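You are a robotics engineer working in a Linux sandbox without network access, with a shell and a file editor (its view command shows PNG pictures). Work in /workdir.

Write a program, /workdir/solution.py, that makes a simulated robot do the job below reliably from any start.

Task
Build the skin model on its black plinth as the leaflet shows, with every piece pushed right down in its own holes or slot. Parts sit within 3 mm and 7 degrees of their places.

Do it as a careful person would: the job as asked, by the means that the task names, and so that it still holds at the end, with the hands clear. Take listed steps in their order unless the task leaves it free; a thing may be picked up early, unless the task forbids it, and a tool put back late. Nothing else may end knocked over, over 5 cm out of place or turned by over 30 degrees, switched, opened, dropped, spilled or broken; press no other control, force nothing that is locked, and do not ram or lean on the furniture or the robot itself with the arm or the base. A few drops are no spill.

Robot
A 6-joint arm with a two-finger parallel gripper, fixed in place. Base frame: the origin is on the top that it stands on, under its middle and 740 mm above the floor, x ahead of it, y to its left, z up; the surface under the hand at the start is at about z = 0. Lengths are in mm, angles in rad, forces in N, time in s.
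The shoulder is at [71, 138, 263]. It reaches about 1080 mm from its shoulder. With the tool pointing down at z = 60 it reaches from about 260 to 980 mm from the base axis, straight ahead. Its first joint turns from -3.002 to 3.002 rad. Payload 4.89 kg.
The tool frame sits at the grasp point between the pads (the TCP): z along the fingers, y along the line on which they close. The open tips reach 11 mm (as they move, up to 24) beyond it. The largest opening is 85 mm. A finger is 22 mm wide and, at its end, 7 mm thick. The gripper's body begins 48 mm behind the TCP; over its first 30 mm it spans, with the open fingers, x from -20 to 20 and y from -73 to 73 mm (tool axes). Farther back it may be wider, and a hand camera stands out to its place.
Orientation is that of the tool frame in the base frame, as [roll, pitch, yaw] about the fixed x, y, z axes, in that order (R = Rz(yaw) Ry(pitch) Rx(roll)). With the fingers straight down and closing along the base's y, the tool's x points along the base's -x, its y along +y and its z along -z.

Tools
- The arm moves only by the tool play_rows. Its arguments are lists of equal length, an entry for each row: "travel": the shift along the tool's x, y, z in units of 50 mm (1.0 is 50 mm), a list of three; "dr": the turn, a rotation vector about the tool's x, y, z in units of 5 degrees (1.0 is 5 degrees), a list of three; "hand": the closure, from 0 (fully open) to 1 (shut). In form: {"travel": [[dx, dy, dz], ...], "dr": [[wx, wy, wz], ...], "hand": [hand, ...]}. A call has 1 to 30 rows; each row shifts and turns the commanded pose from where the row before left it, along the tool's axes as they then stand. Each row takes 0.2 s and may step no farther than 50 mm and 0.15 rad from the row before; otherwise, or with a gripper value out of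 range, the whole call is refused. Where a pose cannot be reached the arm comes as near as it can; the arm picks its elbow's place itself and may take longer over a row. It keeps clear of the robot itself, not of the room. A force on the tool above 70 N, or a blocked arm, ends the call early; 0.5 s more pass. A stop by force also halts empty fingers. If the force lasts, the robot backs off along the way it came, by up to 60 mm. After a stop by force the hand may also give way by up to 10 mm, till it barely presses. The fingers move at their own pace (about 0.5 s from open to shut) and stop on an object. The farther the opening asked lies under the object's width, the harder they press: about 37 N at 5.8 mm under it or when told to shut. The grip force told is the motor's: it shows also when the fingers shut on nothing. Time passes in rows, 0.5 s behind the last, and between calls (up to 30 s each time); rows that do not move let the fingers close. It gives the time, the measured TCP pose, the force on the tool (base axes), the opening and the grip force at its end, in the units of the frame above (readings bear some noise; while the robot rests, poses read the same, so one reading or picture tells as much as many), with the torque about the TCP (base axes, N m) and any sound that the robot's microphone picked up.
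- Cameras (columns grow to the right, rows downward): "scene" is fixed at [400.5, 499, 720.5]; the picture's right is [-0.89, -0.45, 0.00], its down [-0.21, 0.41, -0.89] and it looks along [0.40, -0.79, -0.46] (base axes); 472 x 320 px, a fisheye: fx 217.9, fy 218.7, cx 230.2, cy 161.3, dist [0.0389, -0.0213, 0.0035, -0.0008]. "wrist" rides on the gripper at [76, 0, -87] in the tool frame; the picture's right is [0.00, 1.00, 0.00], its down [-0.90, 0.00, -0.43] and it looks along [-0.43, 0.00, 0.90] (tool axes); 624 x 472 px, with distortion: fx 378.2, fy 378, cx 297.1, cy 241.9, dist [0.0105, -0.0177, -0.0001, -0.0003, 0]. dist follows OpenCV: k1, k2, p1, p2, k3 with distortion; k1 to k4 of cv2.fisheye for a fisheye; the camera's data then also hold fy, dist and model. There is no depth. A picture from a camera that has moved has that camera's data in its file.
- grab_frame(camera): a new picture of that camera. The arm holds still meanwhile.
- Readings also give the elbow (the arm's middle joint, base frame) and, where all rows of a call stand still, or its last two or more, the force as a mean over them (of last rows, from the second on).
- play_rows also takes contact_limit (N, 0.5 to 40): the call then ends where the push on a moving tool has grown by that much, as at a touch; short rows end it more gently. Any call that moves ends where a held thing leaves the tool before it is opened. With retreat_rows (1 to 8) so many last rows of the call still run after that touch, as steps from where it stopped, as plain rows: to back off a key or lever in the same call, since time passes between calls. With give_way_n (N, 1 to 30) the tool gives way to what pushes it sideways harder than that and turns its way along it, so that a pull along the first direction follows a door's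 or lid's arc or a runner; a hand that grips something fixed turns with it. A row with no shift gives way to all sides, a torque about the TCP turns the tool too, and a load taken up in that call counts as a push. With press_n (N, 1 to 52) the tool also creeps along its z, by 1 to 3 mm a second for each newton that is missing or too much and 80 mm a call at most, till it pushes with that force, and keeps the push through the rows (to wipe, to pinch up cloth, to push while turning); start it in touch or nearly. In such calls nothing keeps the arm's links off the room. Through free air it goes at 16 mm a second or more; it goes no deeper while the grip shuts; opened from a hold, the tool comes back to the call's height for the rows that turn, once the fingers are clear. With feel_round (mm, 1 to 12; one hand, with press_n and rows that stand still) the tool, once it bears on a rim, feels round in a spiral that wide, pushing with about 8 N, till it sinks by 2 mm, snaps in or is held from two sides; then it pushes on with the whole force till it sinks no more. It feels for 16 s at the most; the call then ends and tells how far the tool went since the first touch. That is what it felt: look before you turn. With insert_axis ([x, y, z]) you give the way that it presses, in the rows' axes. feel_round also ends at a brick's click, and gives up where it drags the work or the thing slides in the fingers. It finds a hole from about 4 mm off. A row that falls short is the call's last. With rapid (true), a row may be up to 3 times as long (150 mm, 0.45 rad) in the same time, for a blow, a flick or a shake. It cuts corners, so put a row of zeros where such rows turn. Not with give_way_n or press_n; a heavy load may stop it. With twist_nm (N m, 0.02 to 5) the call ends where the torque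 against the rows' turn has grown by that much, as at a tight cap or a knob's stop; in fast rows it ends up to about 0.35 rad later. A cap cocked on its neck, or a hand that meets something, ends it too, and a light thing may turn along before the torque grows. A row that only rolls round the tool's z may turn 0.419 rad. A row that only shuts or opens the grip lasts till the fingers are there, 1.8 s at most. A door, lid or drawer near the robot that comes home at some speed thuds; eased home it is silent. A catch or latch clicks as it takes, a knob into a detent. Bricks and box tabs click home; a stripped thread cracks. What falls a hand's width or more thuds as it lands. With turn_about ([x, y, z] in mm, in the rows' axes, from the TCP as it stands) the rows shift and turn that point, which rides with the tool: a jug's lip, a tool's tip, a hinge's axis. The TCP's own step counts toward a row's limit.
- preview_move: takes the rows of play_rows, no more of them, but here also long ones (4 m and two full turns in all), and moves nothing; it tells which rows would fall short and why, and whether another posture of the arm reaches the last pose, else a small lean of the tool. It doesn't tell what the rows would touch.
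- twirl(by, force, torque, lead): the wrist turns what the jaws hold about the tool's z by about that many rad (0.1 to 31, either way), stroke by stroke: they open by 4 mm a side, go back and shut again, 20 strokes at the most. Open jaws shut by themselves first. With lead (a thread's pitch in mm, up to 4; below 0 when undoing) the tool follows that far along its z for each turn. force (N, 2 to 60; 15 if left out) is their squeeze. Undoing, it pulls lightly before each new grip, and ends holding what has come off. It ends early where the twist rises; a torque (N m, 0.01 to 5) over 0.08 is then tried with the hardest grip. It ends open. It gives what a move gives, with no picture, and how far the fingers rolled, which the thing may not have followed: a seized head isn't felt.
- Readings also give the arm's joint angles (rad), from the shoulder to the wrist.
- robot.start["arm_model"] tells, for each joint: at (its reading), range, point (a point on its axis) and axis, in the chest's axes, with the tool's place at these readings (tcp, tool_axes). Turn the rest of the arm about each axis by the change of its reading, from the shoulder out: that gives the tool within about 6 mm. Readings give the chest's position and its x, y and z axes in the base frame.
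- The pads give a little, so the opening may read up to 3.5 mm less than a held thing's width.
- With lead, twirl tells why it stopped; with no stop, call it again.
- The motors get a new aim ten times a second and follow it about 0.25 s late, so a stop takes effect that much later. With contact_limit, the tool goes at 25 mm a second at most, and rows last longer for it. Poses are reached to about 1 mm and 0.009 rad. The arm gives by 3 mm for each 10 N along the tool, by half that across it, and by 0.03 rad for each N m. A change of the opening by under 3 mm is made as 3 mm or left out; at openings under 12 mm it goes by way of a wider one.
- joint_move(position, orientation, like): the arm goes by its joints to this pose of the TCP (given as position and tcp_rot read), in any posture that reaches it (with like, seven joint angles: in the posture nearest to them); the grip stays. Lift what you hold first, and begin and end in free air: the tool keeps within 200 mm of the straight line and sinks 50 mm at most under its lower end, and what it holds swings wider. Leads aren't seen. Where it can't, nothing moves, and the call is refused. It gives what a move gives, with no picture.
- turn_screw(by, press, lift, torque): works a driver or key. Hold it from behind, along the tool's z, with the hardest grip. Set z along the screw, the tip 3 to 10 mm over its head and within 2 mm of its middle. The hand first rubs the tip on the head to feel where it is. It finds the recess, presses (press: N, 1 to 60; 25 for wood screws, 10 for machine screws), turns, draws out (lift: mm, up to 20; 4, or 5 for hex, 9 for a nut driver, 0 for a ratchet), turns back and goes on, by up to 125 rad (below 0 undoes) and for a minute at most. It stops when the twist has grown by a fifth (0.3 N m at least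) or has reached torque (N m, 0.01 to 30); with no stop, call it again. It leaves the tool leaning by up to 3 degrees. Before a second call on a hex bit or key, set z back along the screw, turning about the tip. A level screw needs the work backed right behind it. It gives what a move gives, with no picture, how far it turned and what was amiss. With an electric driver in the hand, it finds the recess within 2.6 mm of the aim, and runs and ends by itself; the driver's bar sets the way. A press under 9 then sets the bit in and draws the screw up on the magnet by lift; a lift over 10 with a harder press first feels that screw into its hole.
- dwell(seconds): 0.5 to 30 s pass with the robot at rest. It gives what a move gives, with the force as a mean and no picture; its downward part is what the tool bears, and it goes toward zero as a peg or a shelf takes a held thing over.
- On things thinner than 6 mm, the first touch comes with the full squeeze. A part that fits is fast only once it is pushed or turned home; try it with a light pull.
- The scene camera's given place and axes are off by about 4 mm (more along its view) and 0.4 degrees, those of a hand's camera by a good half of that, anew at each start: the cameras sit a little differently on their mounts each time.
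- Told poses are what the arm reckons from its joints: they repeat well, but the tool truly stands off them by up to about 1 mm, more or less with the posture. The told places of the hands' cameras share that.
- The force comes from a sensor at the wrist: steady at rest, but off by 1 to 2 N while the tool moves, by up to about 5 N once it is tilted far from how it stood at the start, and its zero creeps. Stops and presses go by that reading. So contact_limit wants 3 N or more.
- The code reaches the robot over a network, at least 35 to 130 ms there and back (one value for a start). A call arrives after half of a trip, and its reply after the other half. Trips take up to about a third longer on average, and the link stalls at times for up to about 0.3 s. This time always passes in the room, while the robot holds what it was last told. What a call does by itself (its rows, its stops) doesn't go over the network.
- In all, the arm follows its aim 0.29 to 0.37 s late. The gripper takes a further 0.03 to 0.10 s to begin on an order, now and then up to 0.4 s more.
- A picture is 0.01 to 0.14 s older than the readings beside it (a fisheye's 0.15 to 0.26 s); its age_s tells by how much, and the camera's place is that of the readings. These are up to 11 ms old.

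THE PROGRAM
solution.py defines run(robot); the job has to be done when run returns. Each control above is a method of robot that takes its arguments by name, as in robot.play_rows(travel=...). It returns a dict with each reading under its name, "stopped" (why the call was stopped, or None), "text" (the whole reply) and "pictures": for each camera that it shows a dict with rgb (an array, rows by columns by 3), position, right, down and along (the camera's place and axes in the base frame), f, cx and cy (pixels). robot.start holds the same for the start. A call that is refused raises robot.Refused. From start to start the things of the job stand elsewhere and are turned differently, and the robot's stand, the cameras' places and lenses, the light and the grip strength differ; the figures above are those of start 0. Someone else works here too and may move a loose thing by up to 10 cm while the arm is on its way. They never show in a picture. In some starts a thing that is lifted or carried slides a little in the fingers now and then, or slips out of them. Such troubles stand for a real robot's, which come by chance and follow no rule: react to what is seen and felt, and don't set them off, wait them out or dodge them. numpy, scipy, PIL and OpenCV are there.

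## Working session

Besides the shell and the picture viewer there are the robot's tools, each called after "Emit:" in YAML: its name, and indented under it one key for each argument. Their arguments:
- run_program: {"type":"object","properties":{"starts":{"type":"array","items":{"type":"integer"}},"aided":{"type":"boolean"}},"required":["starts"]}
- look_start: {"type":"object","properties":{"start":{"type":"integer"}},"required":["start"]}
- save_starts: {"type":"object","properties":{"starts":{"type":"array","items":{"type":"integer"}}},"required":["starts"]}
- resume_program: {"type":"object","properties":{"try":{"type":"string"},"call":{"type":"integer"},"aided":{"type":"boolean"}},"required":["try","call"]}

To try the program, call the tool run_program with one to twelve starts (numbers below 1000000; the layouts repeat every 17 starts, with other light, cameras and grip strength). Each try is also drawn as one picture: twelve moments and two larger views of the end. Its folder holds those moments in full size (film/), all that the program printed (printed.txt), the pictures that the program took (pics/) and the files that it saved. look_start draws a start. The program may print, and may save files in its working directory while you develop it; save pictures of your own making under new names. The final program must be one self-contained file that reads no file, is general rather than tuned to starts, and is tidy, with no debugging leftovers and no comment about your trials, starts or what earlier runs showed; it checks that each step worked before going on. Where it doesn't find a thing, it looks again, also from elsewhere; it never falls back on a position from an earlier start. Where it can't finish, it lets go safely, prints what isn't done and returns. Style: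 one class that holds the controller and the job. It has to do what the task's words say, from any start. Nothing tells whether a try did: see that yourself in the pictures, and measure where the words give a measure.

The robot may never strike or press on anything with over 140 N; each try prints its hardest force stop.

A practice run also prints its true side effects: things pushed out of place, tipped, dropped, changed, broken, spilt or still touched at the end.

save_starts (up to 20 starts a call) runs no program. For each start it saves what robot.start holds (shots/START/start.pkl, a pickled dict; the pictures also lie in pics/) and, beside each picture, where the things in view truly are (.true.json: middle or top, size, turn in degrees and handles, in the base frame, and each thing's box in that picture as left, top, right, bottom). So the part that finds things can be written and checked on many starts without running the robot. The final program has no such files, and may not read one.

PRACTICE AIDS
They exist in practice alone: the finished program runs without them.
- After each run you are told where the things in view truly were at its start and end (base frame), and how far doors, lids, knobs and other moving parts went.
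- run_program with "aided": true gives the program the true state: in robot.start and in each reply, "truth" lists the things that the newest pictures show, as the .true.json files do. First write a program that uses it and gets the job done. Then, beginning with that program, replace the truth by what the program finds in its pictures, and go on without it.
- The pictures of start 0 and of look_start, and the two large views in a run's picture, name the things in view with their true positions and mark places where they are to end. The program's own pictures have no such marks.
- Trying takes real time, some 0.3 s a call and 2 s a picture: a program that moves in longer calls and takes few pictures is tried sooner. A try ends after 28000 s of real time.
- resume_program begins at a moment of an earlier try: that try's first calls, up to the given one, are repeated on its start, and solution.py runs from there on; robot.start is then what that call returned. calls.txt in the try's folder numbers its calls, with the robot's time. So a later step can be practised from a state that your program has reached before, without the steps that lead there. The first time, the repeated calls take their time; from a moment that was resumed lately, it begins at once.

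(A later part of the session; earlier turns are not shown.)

```bash
cd /workdir; ls; wc -l src/*; cat src/a_geometry.py src/b_shapes.py
```

```text
__pycache__
c1.py
cal3.npy
dev.py
explore.py
m1.py
m2.py
m3.py
m4.py
m5.py
m6.py
mk.py
mont.py
off.py
pics
runs
shots
skin.py
solution.py
src
start0
t1.py
v
vis0.py
   78 src/a_geometry.py
  248 src/b_shapes.py
   85 src/c_arm.py
  223 src/d_vision.py
  634 total
"""Builds the skin model on its plinth, step by step as its leaflet shows.

Every thing has a shape model that is fitted to the wrist camera's pictures. Grasps and paths are
planned round these shapes. Lengths are in mm, forces in N; a pose is a 4 x 4 matrix in the base frame.
"""
from itertools import product
from types import SimpleNamespace as Record

import cv2
import numpy as np
from scipy.spatial.transform import Rotation

X, Y, Z = np.eye(3)
DOWN = np.diag([-1.0, 1.0, -1.0])


# ---------------------------------------------------------------- poses

def turn(axis, degrees):
    return Rotation.from_rotvec(np.radians(degrees) * np.asarray(axis, float)).as_matrix()


def pose(position=(0, 0, 0), axes=np.eye(3)):
    result = np.eye(4)
    result[:3, :3], result[:3, 3] = axes, position
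    return result


def flat(x, y, z=0.0, yaw=0.0):
    return pose((x, y, z), turn(Z, yaw))


def moved(frame, shift):
    result = frame.copy()
    result[..., :3, 3] += shift
    return result


def carry(frame, points):
    """Points given in a frame, or in a stack of frames, expressed in the parent frame."""
    points = np.asarray(points, float)
    origin = frame[..., :3, 3] if points.ndim == 1 else frame[..., None, :3, 3]
    return points @ np.swapaxes(frame[..., :3, :3], -1, -2) + origin


def inverse(frame):
    return np.linalg.inv(frame)


def twist(start, end):
    """Rotation vector, in base axes, that takes the first pose's axes to the second's."""
    return Rotation.from_matrix(end[:3, :3] @ start[:3, :3].T).as_rotvec()


def stepped(frame, shift, rotation, pivot):
    axes = Rotation.from_rotvec(rotation).as_matrix()
    return pose(axes @ (frame[:3, 3] - pivot) + pivot + shift, axes @ frame[:3, :3])


def line(start, end, step, step_angle=0.12):
    """Poses along the straight way from start (left out) to end."""
    shift, rotation = end[:3, 3] - start[:3, 3], twist(start, end)
    count = int(np.ceil(max(np.linalg.norm(shift) / step, np.linalg.norm(rotation) / step_angle, 1e-6)))
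    return [stepped(start, shift * k / count, rotation * k / count, start[:3, 3]) for k in range(1, count + 1)]


def unit(vectors):
    return vectors / np.maximum(np.linalg.norm(vectors, axis=-1, keepdims=True), 1e-9)


def angle_between(a, b):
    return np.degrees(np.arccos(np.clip(np.sum(unit(a) * unit(b), axis=-1), -1, 1)))


def heading(frame):
    return np.degrees(np.arctan2(frame[1, 0], frame[0, 0]))


# ---------------------------------------------------------------- shapes
# A shape has solids (for clearance), outlines (convex point sets whose edges are sought in pictures),
# probes (colour samples that pick it out on the table) and, if it is handled, grips.

def box(x, y, low, high, length, width, axes=np.eye(3)):
    half = np.array([length, width, high - low]) / 2
    return Record(frame=pose((x, y, (low + high) / 2), axes), half=half, round=False)


def rod(x, y, low, high, radius, axes=np.eye(3)):
    solid = box(x, y, low, high, 2 * radius, 2 * radius, axes)
    solid.round = True
    return solid


def corners(solid):
    return carry(solid.frame, np.array(list(product((-1, 1), repeat=3))) * solid.half)


def skin(solid, spacing=14.0):
    """Points spread over a solid's surface."""
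    grid = np.array(list(product(*(np.linspace(-1, 1, int(2 * h / spacing) + 3) for h in solid.half))))
    grid = grid[np.abs(grid).max(1) == 1]
    if solid.round:
        grid[:, :2] /= np.maximum(np.linalg.norm(grid[:, :2], axis=1, keepdims=True), 1)
    return carry(solid.frame, grid * solid.half)


def lathe(profile, x=0.0, y=0.0, count=24):
    angles = np.linspace(0, 2 * np.pi, count, endpoint=False)
    return np.array([(x + radius * np.cos(a), y + radius * np.sin(a), z) for radius, z in profile for a in angles])


def patch(x, y, z, length, width, across=2, along=2):
    return np.array([(x + a, y + b, z) for a in np.linspace(-length, length, along) / 2
                     for b in np.linspace(-width, width, across) / 2])


def border(z, length, width, count=6):
    points = patch(0, 0, z, length, width, count, count)
    return points[np.abs(points[:, :2] / (length / 2, width / 2)).max(1) > 0.999]


def outline(points, colour, joined=False, face=False, weight=1.0):
    """Joined outlines make up one silhouette; a face is seen only from above."""
    return Record(points=points, colour=colour, joined=joined, face=face, weight=weight)


def grip(yaw, width, contact, foci, tilts, depths, shifts=(0,), cost=0.0):
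    """Fingers close along y turned by yaw, on contact points (x, z), about one of the foci (x, z)."""
    return Record(yaw=yaw, width=width, contact=np.array(contact, float), foci=foci, tilts=tilts, depths=depths,
                  shifts=shifts, cost=cost)


def shape(kind, solids, outlines, probes, grips=(), symmetry=1, colour=None, entry=0.0):
    points = np.vstack([skin(solid) for solid in solids])
    return Record(kind=kind, solids=solids, outlines=outlines, probes=probes, grips=grips, symmetry=symmetry,
                  colour=colour, entry=entry, points=points, middle=(points.min(0) + points.max(0)) / 2,
                  size=np.ptp(points, axis=0), grasps=None)


def layer(colour, length, height, holes, entry):
    outlines = [outline(patch(0, 0, height, length, 56), "light", face=True, weight=0.5)]
    outlines += [outline(lathe([(radius, height)], x, y), "shade", face=True) for x, y, radius in holes]
    probes = [("hole", np.array([(x, y, height) for x, y, _ in holes]), 0.6),
              (colour, patch(0, 0, height, length - 16, 36, 3, 7), 0.4),
              (colour, border(height, length + 24, 80), -0.2)]
    contact = list(product(np.arange(-30, 31, 2), np.arange(1, height, 2)))
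    grips = [grip(0, 56, contact, [(x, height) for x in (0, -9, 9, -18, 18)], range(-60, 61, 10),
                  (5, 8, 11, 16, 21))]
    return shape("layer", [box(0, 0, 0, height, length, 56)], outlines, probes, grips, 1, colour, entry)


def blob_probes(colour, ring):
    return [(colour, lathe([(4, 0)], count=6), 1.0), (colour, lathe([(ring, 0)], count=12), -0.8)]


def plug(colour, profile):
    """A round piece on a single peg."""
    top, radius = profile[-1][1], max(r for r, _ in profile)
    waist = [z for r, z in profile if r == radius]
    outlines = [outline(lathe(profile), colour, True), outline(lathe([(3.5, 0), (3.5, 12)]), colour, True)]
    spine = np.arange(waist[0], waist[-1] + 0.1, 0.5)
    foci = [(0, z) for z in np.linspace(waist[0] + 2, waist[-1] - 2, 2 if top < 30 else 3)]
    grips = [grip(0, 2 * radius, [(0, z) for z in spine], foci, range(-180, 180, 15), (2, 5, 8, 12), (-6, 0, 6))]
    return shape("plug", [rod(0, 0, 12, top, radius), rod(0, 0, 0, 12, 3.5)], outlines, blob_probes(colour, 32),
                 grips, 24, colour, 12.0)


def vessel(colour):
    lying = turn(X, 90)
    rail = box(0, 0, 12, 16, 8, 44)
    outlines = [outline(carry(pose((0, 0, 21.5), lying), lathe([(7.5, -27), (7.5, 27)])), colour, True),
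                outline(corners(rail), colour, True)]
    outlines += [outline(lathe([(2, 0), (2.6, 1), (2.6, 12)], 0, y), colour, True) for y in (-14, 14)]
    solids = [rod(0, 0, -5.5, 48.5, 7.5, lying), rail, rod(0, -14, 0, 12, 2.6), rod(0, 14, 0, 12, 2.6)]
    grips = [grip(0, 54, lathe([(6, 0)])[:, :2] + (0, 21.5), [(0, 21.5)], range(-180, 180, 10), (-2, 1, 4, 7),
                  (-5, 0, 5)),
             grip(90, 15, [(x, 21.5) for x in range(-26, 27)], [(x, 21.5) for x in (-10, 0, 10)],
                  range(-45, 46, 15), (3, 6), cost=4.0)]
    return shape("vessel", solids, outlines, blob_probes(colour, 45), grips, 2, colour, 12.0)


def hair():
    outlines = [outline(lathe([(3.5, 4), (3.5, 86), (2.6, 96), (0.8, 106)]), "hair", True),
                outline(lathe([(2.5, 0), (4.2, 3), (4.2, 6), (3.5, 9)]), "hair", True)]
    grips = [grip(0, 7, [(0, z) for z in range(56, 87)], [(0, 76)], range(-90, 91, 15), (2, 6, 11, 16), (-6, 0, 6))]
    return shape("hair", [rod(0, 0, 0, 106, 3.6)], outlines, blob_probes("hair", 70), grips, 24, "hair", 54.0)


def tab(colour):
    solids = [box(0, 0, 15, 36, 46, 6), box(0, 0, 0, 15, 16, 6)]
    grips = [grip(90, 46, list(product((-2, 2), range(16, 36))), [(0, 27)], range(-90, 91, 10), (-3, 0, 3, 6, 9),
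                  (-5, 0, 5)),
             grip(0, 6, list(product(range(-22, 23, 2), range(16, 36, 2))), [(0, 27)], range(-60, 61, 15), (2, 8),
                  cost=2.0)]
    return shape("tab", solids, [outline(corners(solid), colour, True) for solid in solids],
                 blob_probes(colour, 40), grips, 2, colour, 10.5)


PLINTH_TOP, SLOT_TOP, POST_TOP = 14.0, 24.5, 99.0
SLOTS, SLOT_ROW = (-80.0, 12.0, 92.0), -45.0
POSTS, POST_ROW = (-113.0, -41.0), 34.0


def plinth():
    slab = box(0, 0, 0, PLINTH_TOP, 280, 125)
    solids = [slab] + [rod(x, POST_ROW, PLINTH_TOP, POST_TOP, 3.8) for x in POSTS]
    solids += [box(x, SLOT_ROW, PLINTH_TOP, SLOT_TOP, 27, 16.5) for x in SLOTS]
    outlines = [outline(corners(box(0, 0, 1, PLINTH_TOP - 1, 279.5, 124.5)), "shade", weight=0.4)]
    for x in SLOTS:
        outlines += [outline(patch(x, SLOT_ROW, SLOT_TOP, 26.6, 16), "light", face=True),
                     outline(patch(x, SLOT_ROW, SLOT_TOP, 17.5, 7.5), "shade", face=True)]
    probes = [("grey", patch(0, 10, 10, 260, 85, 4, 8), 0.4), ("grey", patch(0, -45, 10, 260, 24, 2, 4), 0.2),
              ("grey", border(10, 305, 150), -0.4), ("glint", np.array([(x, SLOT_ROW, SLOT_TOP) for x in SLOTS]), 0.4)]
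    return shape("plinth", solids, outlines, probes)


def tray_solids(length, width):
    solids = [box(0, 0, 0, 4, length, width)]
    solids += [box(0, side * (width / 2 - 2), 0, 14, length, 4) for side in (-1, 1)]
    return solids + [box(side * (length / 2 - 2), 0, 0, 14, 4, width) for side in (-1, 1)]


def tray_outline(length, width, colour):
    rim = [lathe([(10, 2), (10, 13)], x, y, 12) for x, y, _ in patch(0, 0, 0, length - 21, width - 21)]
    return outline(np.vstack(rim), colour)


HAIR_RACK, TAB_RACK = [(x, 75, 4) for x in (-70, -35, 0)], [(x, 32, 4) for x in (-70, -5, 60)]


def parts_tray():
    racks = [box(0, -15, 4, 18, 180, 36), box(58.5, -72, 4, 18.5, 75, 56), box(-35, 75, 4, 36, 110, 30)]
    solids = tray_solids(220, 220) + racks + [box(x, y, 4, 15, 27, 16.5) for x, y, _ in TAB_RACK]
    outlines = [tray_outline(220, 220, "teal")] + [outline(corners(rack), "grey") for rack in racks]
    probes = [("teal", patch(-45, -70, 10, 90, 50, 3, 4), 0.4), ("teal", patch(65, 78, 10, 60, 36, 2, 3), 0.3),
              ("teal", border(10, 208, 208), 0.3), ("teal", border(10, 250, 250), -0.4),
              ("teal", np.vstack([patch(0, -15, 18, 160, 16, 2, 5), patch(58, -72, 18, 50, 36)]), -0.4)]
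    return shape("tray", solids, outlines, probes)


def layer_tray():
    probes = [("grey", border(10, 268, 238, 9), 1.0), ("grey", border(10, 304, 274, 9), -1.0)]
    return shape("tray", tray_solids(280, 250), [tray_outline(280, 250, "grey")], probes)


def leaflet():
    board = box(0, -19.5, -20, 285, 420, 4, turn(X, -29.7))
    solids = [board, box(0, 10, 0, 4, 420, 175)]
    solids += [box(x, y, 0, top, 4, 40) for x in (-126, 126) for y, top in ((-20, 130), (20, 160), (65, 120))]
    probes = [("white", carry(board.frame, patch(0, 0, h, 390, 0, 1, 9)), 0.25) for h in (-138, -50, 50, 138)]
    probes += [("white", patch(0, -115, 0, 390, 0, 1, 9), -0.4)]
    probes += [("white", carry(board.frame, patch(0, 0, h, 460, 0, 1, 2)), -0.2) for h in (-138, 0, 138)]
    return shape("leaflet", solids, [outline(corners(board), "white")], probes)


def catalogue():
    """The shape of each thing, by name."""
    def holes(middle, *rows):
        return [(x - middle, y, radius) for xs, y, radius in rows for x in xs]

    posts, hairs = (POSTS, 14, 4.2), ((-105, -78, -51), -13, 4.6)
    shapes = {
        "leaflet": leaflet(), "plinth": plinth(), "parts tray": parts_tray(), "layer tray": layer_tray(),
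        "fat layer": layer("yellow", 250, 30, holes(0, posts, ((75, 108), 14, 3.1), ((75, 108), -14, 3.1)), 85.0),
        "dermis layer": layer("pink", 175, 40, holes(-37.5, posts, hairs, ((-7, 35), -13, 4.1), ((14,), 11, 4.1)), 55.0),
        "epidermis layer": layer("beige", 95, 14, holes(-77.5, posts, hairs, ((-77,), 14, 4.1)), 15.0),
        "artery": vessel("red"), "vein": vessel("blue"),
        "nerve ending": plug("green", [(7, 12), (8.3, 14), (8.3, 30), (6, 35), (2, 39)]),
        "oil gland": plug("orange", [(6, 12), (8.2, 15), (8.2, 32), (5, 36)]),
        "sweat gland": plug("purple", [(7, 12), (8.4, 14), (8.4, 34), (5, 37)]),
        "mole": plug("brown", [(7, 12), (8.5, 14), (8.5, 20), (7, 22.5), (3.5, 25)]),
        "epidermis tab": tab("beige"), "dermis tab": tab("pink"), "fat tab": tab("yellow")}
    return shapes | dict.fromkeys(STEPS[5], hair())


# The leaflet's steps. Each piece has a carrier, and the place of its foot in the carrier's frame.
STEPS = [
    {"fat layer": ("plinth", (0, POST_ROW - 14, PLINTH_TOP))},
    {"dermis layer": ("plinth", (-37.5, POST_ROW - 14, PLINTH_TOP + 30))},
    {"epidermis layer": ("plinth", (-77.5, POST_ROW - 14, PLINTH_TOP + 70))},
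    {"artery": ("fat layer", (75, 0, 18)), "vein": ("fat layer", (108, 0, 18))},
    {"mole": ("epidermis layer", (0.5, 14, 2)), "oil gland": ("dermis layer", (30.5, -13, 28)),
     "nerve ending": ("dermis layer", (51.5, 11, 28)), "sweat gland": ("dermis layer", (72.5, -13, 28))},
    {"first hair": ("epidermis layer", (-27.5, -13, -40)), "second hair": ("epidermis layer", (-0.5, -13, -40)),
     "third hair": ("epidermis layer", (26.5, -13, -40))},
    {name: ("plinth", (x, SLOT_ROW, PLINTH_TOP)) for name, x in zip(("epidermis tab", "dermis tab", "fat tab"), SLOTS)}]
SEATS = {name: seat for step in STEPS for name, seat in step.items()}


def solids_at(form, frame):
    return [Record(frame=frame @ solid.frame, half=solid.half, round=solid.round) for solid in form.solids]


def clearance(points, radii, solids, limit=30.0):
    """Distance, up to limit, from each sphere to the nearest solid."""
    cloud = points.reshape(-1, 3).astype(np.float32)
    reach = limit + np.max(radii)
    distance = np.full(len(cloud), reach, np.float32)
    low, high = cloud.min(0) - reach, cloud.max(0) + reach
    for solid in solids:
        centre, axes = solid.frame[:3, 3].astype(np.float32), solid.frame[:3, :3].astype(np.float32)
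        extent = np.abs(axes) @ solid.half
        if np.any(centre + extent < low) or np.any(centre - extent > high):
            continue
        x, y, z = np.abs(axes.T @ (cloud - centre).T)
        half = solid.half.astype(np.float32)
        excess = [np.hypot(x, y) - half[0], z - half[2]] if solid.round else [x - half[0], y - half[1], z - half[2]]
        outside = np.sqrt(sum(np.maximum(e, 0) ** 2 for e in excess))
        distance = np.minimum(distance, outside + np.minimum(np.maximum.reduce(excess), 0))
    return np.minimum(distance.reshape(points.shape[:-1]) - radii, limit)


def in_sight(eyes, points, solids):
    """Whether the line from each point to its eye passes all solids, taken as boxes."""
    eyes, points = np.broadcast_arrays(eyes, points)
    if not solids or not points.size:
        return np.ones(points.shape[:-1], bool)
    frames, half = inverse(np.array([s.frame for s in solids])), np.array([s.half for s in solids])[:, None]
    start = carry(frames, points.reshape(-1, 3))
    way = carry(frames, eyes.reshape(-1, 3)) - start
    way = np.where(np.abs(way) < 1e-6, 1e-6, way)
    a, b = (-half - start) / way, (half - start) / way
    enter, leave = np.minimum(a, b).max(-1), np.maximum(a, b).min(-1)
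    return ~np.any((enter < leave) & (leave > 0.01) & (enter < 1), 0).reshape(points.shape[:-1])
```

```bash
cd /workdir; cat src/c_arm.py src/d_vision.py
```

```text
# ---------------------------------------------------------------- the arm

ROOT = np.array([60.0, 0.0, 263.0])
SIDE, UPPER, FORE, WRIST, HAND = 135.0, 425.0, 392.0, 100.0, 242.0
JOINT_LOW = np.array([-2.9, -1.5, 0.22, -1.05, 0.35, -2.98])
JOINT_HIGH = np.array([2.9, 1.85, 2.75, 4.65, 2.8, 2.98])
OPEN = 85.0
CAMERA_PLACE = np.array([76.0, 0.0, -87.0])


def joints_for(tools):
    """Joint angles (elbow up) for a stack of tool poses, and whether each is reached."""
    x, z = tools[..., :3, 0], tools[..., :3, 2]
    centre = tools[..., :3, 3] - HAND * z - ROOT
    radius = np.maximum(np.hypot(centre[..., 0], centre[..., 1]), SIDE)
    base = np.arctan2(centre[..., 1], centre[..., 0]) - np.arcsin(SIDE / radius)
    out = np.stack([np.cos(base), np.sin(base), 0 * base], -1)
    side = np.cross(Z, out)
    back = unit(np.cross(side, z))
    wrist = centre + WRIST * back
    ahead, up = np.sum(wrist * out, -1), wrist[..., 2]
    elbow = np.arccos(np.clip((ahead ** 2 + up ** 2 - UPPER ** 2 - FORE ** 2) / (2 * UPPER * FORE), -1, 1))
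    shoulder = np.arctan2(ahead, up) - np.arctan2(FORE * np.sin(elbow), UPPER + FORE * np.cos(elbow))
    pitch = shoulder + elbow - np.arctan2(back[..., 2], -np.sum(back * out, -1))
    lean = np.arccos(np.clip(np.sum(side * z, -1), -1, 1))
    roll = np.arctan2(np.sum(np.cross(back, x) * z, -1), np.sum(back * x, -1))
    joints = np.stack([base, shoulder, elbow, (pitch + 1.35) % (2 * np.pi) - 1.35, lean, roll], -1)
    return joints, np.all((joints > JOINT_LOW) & (joints < JOINT_HIGH), -1) & (radius > SIDE + 60)


def arm_at(joints):
    """Tool poses, and spheres (centres, radii) round the links, for a stack of joint angles."""
    base, shoulder, elbow, pitch, lean, roll = (joints[:, k, None] for k in range(6))
    out = np.cos(base) * X + np.sin(base) * Y
    side = np.cross(Z, out)
    bend = ROOT + UPPER * (np.sin(shoulder) * out + np.cos(shoulder) * Z)
    wrist = bend + FORE * (np.sin(shoulder + elbow) * out + np.cos(shoulder + elbow) * Z)
    back = -np.cos(shoulder + elbow - pitch) * out + np.sin(shoulder + elbow - pitch) * Z
    centre = wrist + SIDE * side - WRIST * back
    z = np.cos(lean) * side + np.sin(lean) * np.cross(back, side)
    x = np.cos(roll) * back + np.sin(roll) * np.cross(z, back)
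    tools = np.tile(np.eye(4), (len(joints), 1, 1))
    tools[:, :3] = np.stack([x, np.cross(z, x), z, centre + HAND * z], -1)
    links = [(ROOT + 60 * side, ROOT + 172 * side, 4, 60), (ROOT + SIDE * side, bend + SIDE * side, 12, 52),
             (bend - 10 * side, bend + 160 * side, 4, 62), (bend, wrist, 10, 46),
             (wrist - 25 * side, wrist + 100 * side, 4, 45), (centre + 125 * back, centre, 4, 45),
             (centre - 25 * z, centre + 115 * z, 6, 42)]
    centres = np.stack([a + (b - a) * k / (count - 1) for a, b, count, _ in links for k in range(count)], 1)
    return tools, centres, np.array([radius for _, _, count, radius in links for _ in range(count)], float)


def tip_reach(gap):
    """How far the finger tips stand beyond the TCP at an opening."""
    return np.sqrt(57.15 ** 2 - (gap / 2 - 6) ** 2) - 32.3


def hand_spheres(gap):
    """Spheres (centres, radii) in the tool frame round the fingers, their links, the body and the camera."""
    pad, tip = gap / 2, tip_reach(gap)
    finger = [(x, pad + y, tip - z, 1) for x in (-10, -5, 0, 5, 10) for y in (1, 6) for z in (1, 5)]
    finger += [(x, pad + 3.5, tip - z, 3.5) for x in (-7.5, 7.5) for z in range(9, 38, 5)]
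    finger += [(x, pad + 6, tip - z, 6) for x in (-3.5, 3.5) for z in range(14, 40, 6)]
    knee = np.array([pad + 24.5, tip - 50])
    knuckle = np.array([55 + 9 * gap / OPEN, -65 - 20 * (gap / OPEN) ** 2])
    hinge = np.array([pad + 7.5, tip - 44])
    for a, b, count, half_width, radius in ((hinge, knee, 3, 7, 7.5), (knee, knuckle, 6, 7, 9),
                                           (hinge, np.array([13, -77]), 4, 12, 7.5)):
        finger += [(x, *(a + (b - a) * k / (count - 1)), radius)
                   for k in range(count) for x in (-half_width, half_width)]
    finger += [(0, 12, -68, 21), (0, 32, -82, 21)]
    body = [(0, 0, -122, 41), (-45, 10, -92, 19), (-45, -10, -92, 19), (-45, 0, -110, 21),
            (48, 0, -116, 12), (80, 8, -99, 21), (80, -8, -99, 21)]
    spheres = np.vstack([finger, np.array(finger) * (1, -1, 1, 1), body])
    return spheres[:, :3], spheres[:, 3]


def hand_outline(gap):
    """Convex blocks, in the tool frame, that cover the fingers as the wrist camera sees them."""
    pad, tip = gap / 2, tip_reach(gap)
    profiles = [(10, [(pad, tip - 1), (pad + 6, tip - 1), (pad + 12, tip - 10), (pad + 12, tip - 45), (pad, tip - 45)]),
                (15, [(pad + 1, tip - 38), (pad + 30, tip - 42), (75, -75), (pad + 1, -75)])]
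    return [np.array([(x, sign * y, z) for x in (-half, half) for y, z in profile])
            for half, profile in profiles for sign in (1, -1)]


# ---------------------------------------------------------------- pictures

# Hue (degrees), saturation and value ranges of the materials.
COLOURS = {
    "red": ((-9, 10), (0.5, 2), (0.25, 2)), "blue": ((207, 240), (0.4, 2), (0.1, 2)),
    "green": ((85, 145), (0.35, 2), (0.08, 2)), "purple": ((248, 300), (0.33, 2), (0.1, 2)),
    "orange": ((16, 44), (0.66, 2), (0.35, 2)), "brown": ((0, 27), (0.33, 2), (0.05, 0.68)),
    "hair": ((0, 32), (0.4, 2), (0.04, 0.48)), "teal": ((170, 198), (0.35, 2), (0.15, 2)),
    "yellow": ((46, 68), (0.26, 2), (0.3, 2)), "pink": ((-35, 9), (0.08, 0.65), (0.35, 2)),
    "beige": ((17, 52), (0.07, 0.62), (0.33, 2)), "wood": ((27, 56), (0.22, 0.66), (0.45, 2)),
    "white": ((-360, 360), (-1, 0.2), (0.45, 2)), "grey": ((-360, 360), (-1, 0.27), (-1, 0.72))}


def make_view(picture, tool, gap, mount):
    """A wrist picture with its camera; mount corrects the camera's told place."""
    rgb = cv2.GaussianBlur(np.asarray(picture["rgb"], np.float32) / 255, (0, 0), 0.7)
    axes = Rotation.from_matrix(np.array([picture[key] for key in ("right", "down", "along")]).T).as_matrix()
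    told = pose(picture["position"], axes)
    return Record(rgb=rgb, told=told, camera=told @ mount, tool=tool, gap=gap, maps={},
                  focal=np.array([picture["f"], picture["fy"]]), centre=np.array([picture["cx"], picture["cy"]]),
                  radial=np.array(picture["dist"], float)[:2])


def project(view, points):
    """Pixels of points in the base frame; those behind or far beside the camera land outside the picture."""
    local = (points - view.camera[:3, 3]) @ view.camera[:3, :3]
    plane = local[..., :2] / np.maximum(local[..., 2:], 1.0)
    square = np.minimum(np.sum(plane ** 2, -1, keepdims=True), 1.5)
    return view.centre + view.focal * plane * (1 + view.radial[0] * square + view.radial[1] * square ** 2)


def sample(image, pixels):
    pixels = np.clip(pixels, -9, 9999).astype(np.float32)
    return cv2.remap(image, pixels[..., 0], pixels[..., 1], cv2.INTER_LINEAR)


def colour_map(view, colour):
    """How much each pixel looks like a material, from 0 to 1."""
    if colour not in view.maps:
        red = view.rgb[..., 0]
        if colour in ("light", "shade"):
            result = red if colour == "light" else 1 - red
        elif colour in ("hole", "glint"):
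            kind = cv2.MORPH_BLACKHAT if colour == "hole" else cv2.MORPH_TOPHAT
            spots = np.clip(cv2.morphologyEx(red, kind, np.ones((19, 19))) / 0.4, 0, 1)
            result = cv2.dilate(spots, np.ones((5, 5)))
        else:
            hsv = cv2.cvtColor(view.rgb, cv2.COLOR_RGB2HSV)
            middle = sum(COLOURS[colour][0]) / 2
            channels = ((hsv[..., 0] - middle + 180) % 360 - 180 + middle, hsv[..., 1], hsv[..., 2])
            result = np.ones_like(red)
            for channel, (low, high), soft in zip(channels, COLOURS[colour], (8, 0.12, 0.06)):
                result = result * np.clip(np.minimum(channel - low, high - channel) / soft + 0.5, 0, 1)
        view.maps[colour] = np.ascontiguousarray(result, np.float32)
    return view.maps[colour]


def blank_out(mask, view, points, margin):
    hull = cv2.convexHull(np.clip(project(view, points), -9999, 9999).astype(np.int32))
    cv2.fillConvexPoly(mask, hull, 0)
    cv2.polylines(mask, [hull], True, 0, 2 * margin + 1)


def open_map(view):
    """1 where the picture shows the room, 0 on the fingers and at its edge."""
    if "open" not in view.maps:
        mask = np.zeros(view.rgb.shape[:2], np.float32)
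        mask[5:-5, 5:-5] = 1
        for block in hand_outline(view.gap):
            blank_out(mask, view, carry(view.tool, block), 10 if np.allclose(view.camera, view.told) else 3)
        view.maps["open"] = mask
    return view.maps["open"]


def edge_points(view, form, frame, blockers):
    """Points on the shape's visible outlines, with their outward picture normals and outline numbers."""
    eye, found, hulls = view.camera[:3, 3], [], {}
    for number, part in enumerate(form.outlines):
        points = carry(frame, part.points)
        depth = (points - eye) @ view.camera[:3, 2]
        if depth.max() < 30 or (part.face and unit(eye - points[0]) @ frame[:3, 2] < 0.25):
            continue
        points = points[depth > 10]
        pixels = project(view, points)
        ring = cv2.convexHull(pixels.astype(np.float32), clockwise=False, returnPoints=False).ravel()
        if len(ring) < 3:
            continue
        following = np.roll(ring, -1)
        sides = pixels[following] - pixels[ring]
        lengths = np.maximum(np.linalg.norm(sides, axis=1), 1e-6)
        normals = sides[:, ::-1] * (1, -1) / lengths[:, None]
        ends = np.cumsum(lengths)
        count = int(np.clip(ends[-1] / 3, 10, 90))
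        along = (np.arange(count) + 0.5) * ends[-1] / count
        side = np.searchsorted(ends, along)
        share = (1 - (ends[side] - along) / lengths[side])[:, None]
        near, far = (1 - share) / depth[depth > 10][ring[side], None], share / depth[depth > 10][following[side], None]
        found.append(((points[ring[side]] * near + points[following[side]] * far) / (near + far), normals[side],
                      np.full(count, number)))
        if part.joined:
            hulls[number] = (normals, np.sum(normals * pixels[ring], 1))
    if not found:
        return np.zeros((0, 3)), np.zeros((0, 2)), np.zeros(0, int)
    points, normals, numbers = (np.concatenate(column) for column in zip(*found))
    pixels = project(view, points)
    keep = sample(open_map(view), pixels[None])[0] > 0.99
    for number, (planes, offsets) in hulls.items():
        keep &= (numbers == number) | ((pixels @ planes.T - offsets).max(1) > 1.5)
    keep[keep] = in_sight(eye, points[keep], blockers)
    return points[keep], normals[keep], numbers[keep]


def edge_offsets(view, form, pixels, normals, numbers, reach):
    """How far along each normal the shape's edge lies in the picture, and whether one was found."""
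    steps = np.arange(-reach - 2.5, reach + 2.6, 0.5)
    tracks = pixels[:, None] + normals[:, None] * steps[:, None]
    profile = sample(view.rgb, tracks)
    slope = np.linalg.norm(profile[:, 2:] - profile[:, :-2], axis=-1)
    member = np.zeros(tracks.shape[:2], np.float32)
    colours = np.array([part.colour for part in form.outlines])[numbers]
    for colour in set(colours):
        member[colours == colour] = sample(colour_map(view, colour), tracks[colours == colour])
    contrast = (member[:, :-10] + member[:, 2:-8] - member[:, 8:-2] - member[:, 10:]) / 2
    middle = slope[:, 4:-4]
    peak = (middle >= slope[:, 3:-5]) & (middle >= slope[:, 5:-3]) & (middle > 0.02) & (contrast > 0.12)
    peak &= sample(open_map(view), tracks[:, 5:-5]) > 0.99
    score = peak * np.sqrt(middle) * contrast / (1 + (steps[5:-5] / reach) ** 2)
    rows, best = np.arange(len(pixels)), score.argmax(1)
    before, at, after = (slope[rows, best + 4 + k] for k in (-1, 0, 1))
    fine = 0.25 * (after - before) / np.maximum(2 * at - before - after, 1e-6)
    return steps[best + 5] + np.clip(fine, -0.3, 0.3), score.max(1) > 0


def edge_equations(view, form, frame, blockers, reach):
    """Weighted rows for a small move of the shape and of the camera, and counts of matched and visible edge."""
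    points, normals, numbers = edge_points(view, form, frame, blockers)
    if len(points) < 6:
        return np.zeros((0, 6)), np.zeros((0, 6)), np.zeros(0), 0.0, 0.0
    offsets, found = edge_offsets(view, form, project(view, points), normals, numbers, reach)
    local = (points - view.camera[:3, 3]) @ view.camera[:3, :3]
    pull = np.c_[normals, -np.sum(normals * local[:, :2], 1) / local[:, 2]] * view.focal[0] / local[:, 2:]
    world = pull @ view.camera[:3, :3].T
    by_shape = np.c_[world, np.cross(points - carry(frame, form.middle), world)]
    by_camera = -np.c_[pull, np.cross(local, pull)]
    weight = np.array([part.weight for part in form.outlines])[numbers]
    root = np.sqrt(found * weight / (1 + (offsets / (0.3 * reach)) ** 2) / (0.25 + len(points) / 150))
    matched = np.sum(found / (1 + (offsets / 1.4) ** 4))
    return by_shape * root[:, None], by_camera * root[:, None], offsets * root, matched, float(len(points))


def prior_equations(form, frame, expected, spread, axes):
    """Rows that hold a pose near the expected one; spread is in mm and degrees, along and about axes."""
    rows = np.kron(np.eye(2), axes.T) / np.r_[spread[:3], np.radians(spread[3:])][:, None]
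    return rows, rows @ np.r_[carry(expected, form.middle) - carry(frame, form.middle), twist(frame, expected)]


def fit(form, frame, views, blockers, spread, reaches=(8, 5, 3, 2, 2), axes=np.eye(3), expected=None):
    """Fits a shape's pose to the pictures. Gives the pose, the share of its edge that matches, and how much is seen."""
    expected = frame if expected is None else expected
    for reach in reaches:
        rows, values = prior_equations(form, frame, expected, spread, axes)
        edges = [edge_equations(view, form, frame, blockers, reach) for view in views]
        rows, values = np.vstack([rows] + [e[0] for e in edges]), np.concatenate([values] + [e[2] for e in edges])
        step = np.linalg.solve(rows.T @ rows, rows.T @ values)
        frame = stepped(frame, step[:3], step[3:], carry(frame, form.middle))
    seen = sum(e[4] for e in edges)
    return Record(pose=frame, match=sum(e[3] for e in edges) / max(seen, 1), seen=seen,
                  matches=[e[3] / max(e[4], 1) for e in edges], counts=[e[4] for e in edges])


def table_map(views, colour, height, grid, covers):
    """Mean colour membership, over the views that show them, of grid points at a height."""
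    total, count = np.zeros(grid.shape[:2], np.float32), np.zeros(grid.shape[:2], np.float32)
    for view in views:
        mask = open_map(view).copy()
        for points in covers:
            if np.min((points - view.camera[:3, 3]) @ view.camera[:3, 2]) > -100:
                blank_out(mask, view, points, 4)
        pixels = project(view, grid + height * Z)
        shown = sample(mask, pixels)
        total += shown * sample(colour_map(view, colour), pixels)
        count += shown
    return total / np.maximum(count, 0.8)


def spot(form, views, centre, radius, covers=(), floor=0.0, count=3):
    """Best places (score, pose) for a shape's probes on the table within a square round centre."""
    small = form.kind in ("plug", "vessel", "hair", "tab")
    cell = 2.5 if small else 4.0
    pad = int(max(np.linalg.norm(points[:, :2], axis=1).max() for _, points, _ in form.probes) / cell) + 2
    size = 2 * int(radius / cell) + 1
    ticks = (np.arange(size + 2 * pad) - size // 2 - pad) * cell
    grid = np.stack(np.meshgrid(centre[0] + ticks, centre[1] + ticks, [0.0], indexing="ij"), -1)[:, :, 0]
    options = [(z, 0) for z in (4, 11, 19, 27, 35)] if small else [(0, yaw) for yaw in range(0, 360, 5)]
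    maps, best, choice = {}, np.full((size, size), -9, np.float32), np.zeros((size, size), int)
    for number, (z, yaw) in enumerate(options):
        score = np.zeros_like(best)
        for colour, points, weight in form.probes:
            key = (colour, floor + z + points[0, 2])
            if key not in maps:
                maps[key] = table_map(views, *key, grid, covers)
            cells = np.rint((points @ turn(Z, yaw).T)[:, :2] / cell).astype(int) + pad
            score += sum(maps[key][i:i + size, j:j + size] for i, j in cells) * np.float32(weight / len(points))
        choice[score > best] = number
        best = np.maximum(best, score)
    places = []
    for _ in range(count):
        i, j = np.unravel_index(best.argmax(), best.shape)
        z, yaw = options[choice[i, j]]
        places.append((float(best[i, j]), flat(*grid[i + pad, j + pad, :2], floor + z, yaw)))
        cv2.circle(best, (int(j), int(i)), int(35 / cell), -9, -1)
    return places


def resting_axes(form):
    """Ways in which a small piece may stand or lie."""
    tilts = {"plug": (0, 40, 90, 180), "vessel": (0, 35, -35, 81, -81, 180), "hair": (90,), "tab": (90, 0)}[form.kind]
    axis = Y if form.kind == "vessel" else X
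    whole = form.kind != "vessel"
    return [turn(Z, yaw) @ turn(axis, tilt) for tilt in tilts
            for yaw in ((0,) if form.kind == "plug" and tilt % 180 == 0 else range(0, 360 if whole else 180, 30))]
```

```bash
cd /workdir; cat off.py dev.py explore.py mk.py t1.py; cat solution.py
```

```text
from skin import *
import pickle,time
from PIL import Image
np.set_printoptions(suppress=True,linewidth=200,precision=2)
def tool_of(l): return pose(l['position'],Rotation.from_euler('xyz',l['tcp_rot']).as_matrix())
def views_of(run,mount=np.eye(4)):
    log=pickle.load(open(f'/workdir/runs/{run}/log.pkl','rb'))
    return [make_view(l['pic'],tool_of(l['last']),l['last']['finger_gap'],mount) for l in log],log
def draw(view,items,scale=2,crop=None,size=110,blockers=()):
    im=cv2.resize((255*view.rgb**0.75).astype(np.uint8),None,fx=scale,fy=scale,interpolation=cv2.INTER_CUBIC)
    e=cv2.resize(open_map(view),None,fx=scale,fy=scale); im[(e>.2)&(e<.8)]=(0,120,255)
    for form,T in items:
        P,n,k=edge_points(view,form,T,list(blockers))
        if len(P)<1: continue
        uv=project(view,P); off,ok=edge_offsets(view,form,uv,n,k,2)
        for u,o,g in zip(uv,off,ok): cv2.circle(im,tuple(np.round((u+.5)*scale-.5).astype(int).tolist()),1,(255,255,255) if g and abs(o)<1.4 else (255,0,255),-1)
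    if crop is not None:
        c=(project(view,np.array(crop,float))*scale).astype(int); s=size*scale//2
        im=np.pad(im,((2*s,2*s),(2*s,2*s),(0,0))); c=np.clip(c,-s,[624*scale+s,472*scale+s])+2*s; im=im[c[1]-s:c[1]+s,c[0]-s:c[0]+s]
    return im[::-1,::-1]
def sheet(L,cols,name='/workdir/v/a.png'):
    L=list(L)
    while len(L)%cols: L.append(L[0]*0)
    Image.fromarray(np.vstack([np.hstack(L[i:i+cols]) for i in range(0,len(L),cols)])).save(name)
def desc(form,T): return f"{np.round(carry(T,form.middle),1)} yaw {heading(T):.1f} tilt {angle_between(T[:3,2],Z):.1f}"
import pickle, time, numpy as np
class Rec:
    def __init__(s, robot):
        s.r=robot; s.start=robot.start; s.Refused=robot.Refused; s.f=open('calls.pkl','wb'); pickle.dump(('start',{},robot.start),s.f); s.n=0
    def __getattr__(s,name):
        def call(**kw):
            s.n+=1
            try: out=getattr(s.r,name)(**kw)
            except s.Refused as e:
                pickle.dump((name,kw,str(e)),s.f); raise
            pickle.dump((name,kw,out),s.f); s.f.flush(); return out
        return call
def load(path):
    L=[]
    with open(path+'/calls.pkl','rb') as f:
        while True:
            try: L.append(pickle.load(f))
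            except EOFError: return L
import numpy as np, os, sys, pickle
from scipy.spatial.transform import Rotation as Rot
def Rz(a): return Rot.from_euler('z',a).as_matrix()
def down(az, tilt=0.0):
    return Rz(az) @ Rot.from_euler('y',-tilt).as_matrix() @ np.diag([-1.,1,-1])
class A:
    def __init__(s,robot):
        s.r=robot; s.last=robot.start; s.hand=0.0; s.log=[]
    def pose(s):
        return np.array(s.last['position'],float), Rot.from_euler('xyz',s.last['tcp_rot']).as_matrix()
    def goto(s,p,R,quiet=True,**kw):
        p0,R0=s.pose(); p=np.array(p,float)
        rv=Rot.from_matrix(R0.T@R).as_rotvec()
        n=int(max(1,np.ceil(np.linalg.norm(p-p0)/45),np.ceil(np.linalg.norm(rv)/0.14)))
        tr=[];dr=[]
        for i in range(n):
            Ri=R0@Rot.from_rotvec(rv*i/n).as_matrix()
            tr.append((Ri.T@(p-p0)/n/50).tolist()); dr.append((rv/n/np.radians(5)).tolist())
        tr+= [[0,0,0]]*2; dr+=[[0,0,0]]*2
        for i in range(0,len(tr),30):
            s.last=s.r.play_rows(travel=tr[i:i+30],dr=dr[i:i+30],hand=[s.hand]*len(tr[i:i+30]),**kw)
        q,Q=s.pose()
        if not quiet or s.last['stopped'] or np.linalg.norm(q-p)>2: print('goto',np.round(q-p,2),np.round(Rot.from_matrix(Q.T@R).as_rotvec(),4),s.last['stopped'],s.last['time_s'])
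    def shot(s,tag=''):
        r=s.r.grab_frame(camera='wrist'); s.log.append(dict(tag=tag,last={k:v for k,v in s.last.items() if k!='pictures'},pic=r['pictures']['wrist'],truth=r.get('truth')))
        pickle.dump(s.log,open('log.pkl','wb'))
        return r
    def look(s,t,d,az,tilt,tag='',up=0.15):
        R=down(np.radians(az),np.radians(tilt))
        al=R@(np.array([-0.43,0,0.903])-up*np.array([-0.9,0,-0.43])); cam=np.array(t,float)-al*d
        s.goto(cam-R@np.array([76,0,-87.]),R); s.shot(tag)
import sys,numpy as np
from PIL import Image
# mk.py out cols scale rot files...
out,c,sc,rot=sys.argv[1],int(sys.argv[2]),float(sys.argv[3]),int(sys.argv[4])
L=[Image.open(f).convert('RGB').rotate(rot,expand=True) for f in sys.argv[5:]]
L=[x.resize((int(x.width*sc),int(x.height*sc)),Image.LANCZOS) for x in L]
w=max(x.width for x in L);h=max(x.height for x in L);r=(len(L)+c-1)//c
o=Image.new('RGB',(w*c,h*r))
for i,x in enumerate(L): o.paste(x,(i%c*w,i//c*h))
o.save(out)
from off import *
C=catalogue(); ims=[]
for s in (1,6,8,15):
    V,log=views_of(f'008_start{s}'); V=V[:4]; items=[]; cov=[]; bl=[]
    for n in ('leaflet','parts tray','plinth','fat layer','dermis layer','epidermis layer','layer tray'):
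        t=time.time(); f=C[n]
        c=spot(f,V,(450,-100),750,cov,floor=4 if f.kind=='layer' else 0,count=2)
        r=fit(f,c[0][1],V,bl,(20,20,.5,.2,.2,10),(12,8,5,4,3,3))
        print(s,n,np.round([x[0] for x in c],2),desc(f,r.pose),round(r.match,2),r.seen,round(time.time()-t,1)); items.append((f,r.pose))
        if n=='leaflet': cov=[carry(r.pose,f.outlines[0].points)]; bl=solids_at(f,r.pose)
    ims.append(draw(V[1],items,1))
sheet(ims,2)
import sys; sys.path.insert(0,'/workdir')
from skin import *
import explore, pickle
def run(robot):
    a=explore.A(robot)
    T=pose(*a.pose()); q=joints_for(T[None])[0][0]
    def go(T1):
        T0=pose(*a.pose()); q0=joints_for(T0[None])[0][0]; q1,ok=joints_for(T1[None]); q1=q1[0]
        if not ok[0]: print('no',q1); return False
        n=int(np.ceil(max(abs(q1-q0).max()/0.06,2))); P=arm_at(q0+(q1-q0)*np.linspace(0,1,n+1)[:,None])[0]
        P=[P[0]]+sum([line(P[i],P[i+1],45) for i in range(n)],[]); rows=[inverse(P[i])@P[i+1] for i in range(len(P)-1)]+[np.eye(4)]*2
        for i in range(0,len(rows),30):
            r=rows[i:i+30]
            a.last=robot.play_rows(travel=[(x[:3,3]/50).tolist() for x in r],dr=[(twist(np.eye(4),x)/np.radians(5)).tolist() for x in r],hand=[0]*len(r))
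        return True
    go(moved(T,(0,0,max(0,400-T[2,3]))))
    b=np.degrees(q[0]); W=turn(Z,b)@np.array([430,138,800.])
    for az,tilt in ((0,0),(-70,10),(-120,15),(70,10)):
        R=turn(Z,b+az)@turn(Y,-tilt)@DOWN
        if go(pose(W+R[:,2]*HAND,R)): a.shot('survey')
    T=[t for t in robot.start['truth']+sum([l['truth'] for l in a.log],[]) if t['name']=='epidermis name tab'][0]
    c=np.array(T['centre'])+turn(Z,T['yaw'])@np.array([25,-31,0]); print(T)
    b=np.degrees(np.arctan2(c[1],c[0]))
    for az,tilt,d in ((0,-10,400),(60,0,380),(-60,0,380),(0,10,260),(70,10,260),(-70,10,260)):
        R=turn(Z,b+az)@turn(Y,-tilt)@DOWN
        T1=pose(c-d*(R@unit(np.array([-0.3,0,0.95])))-R@CAMERA_PLACE,R)
        qq=joints_for(T1[None])[0][0]
        if go(T1): a.shot('tray')
```

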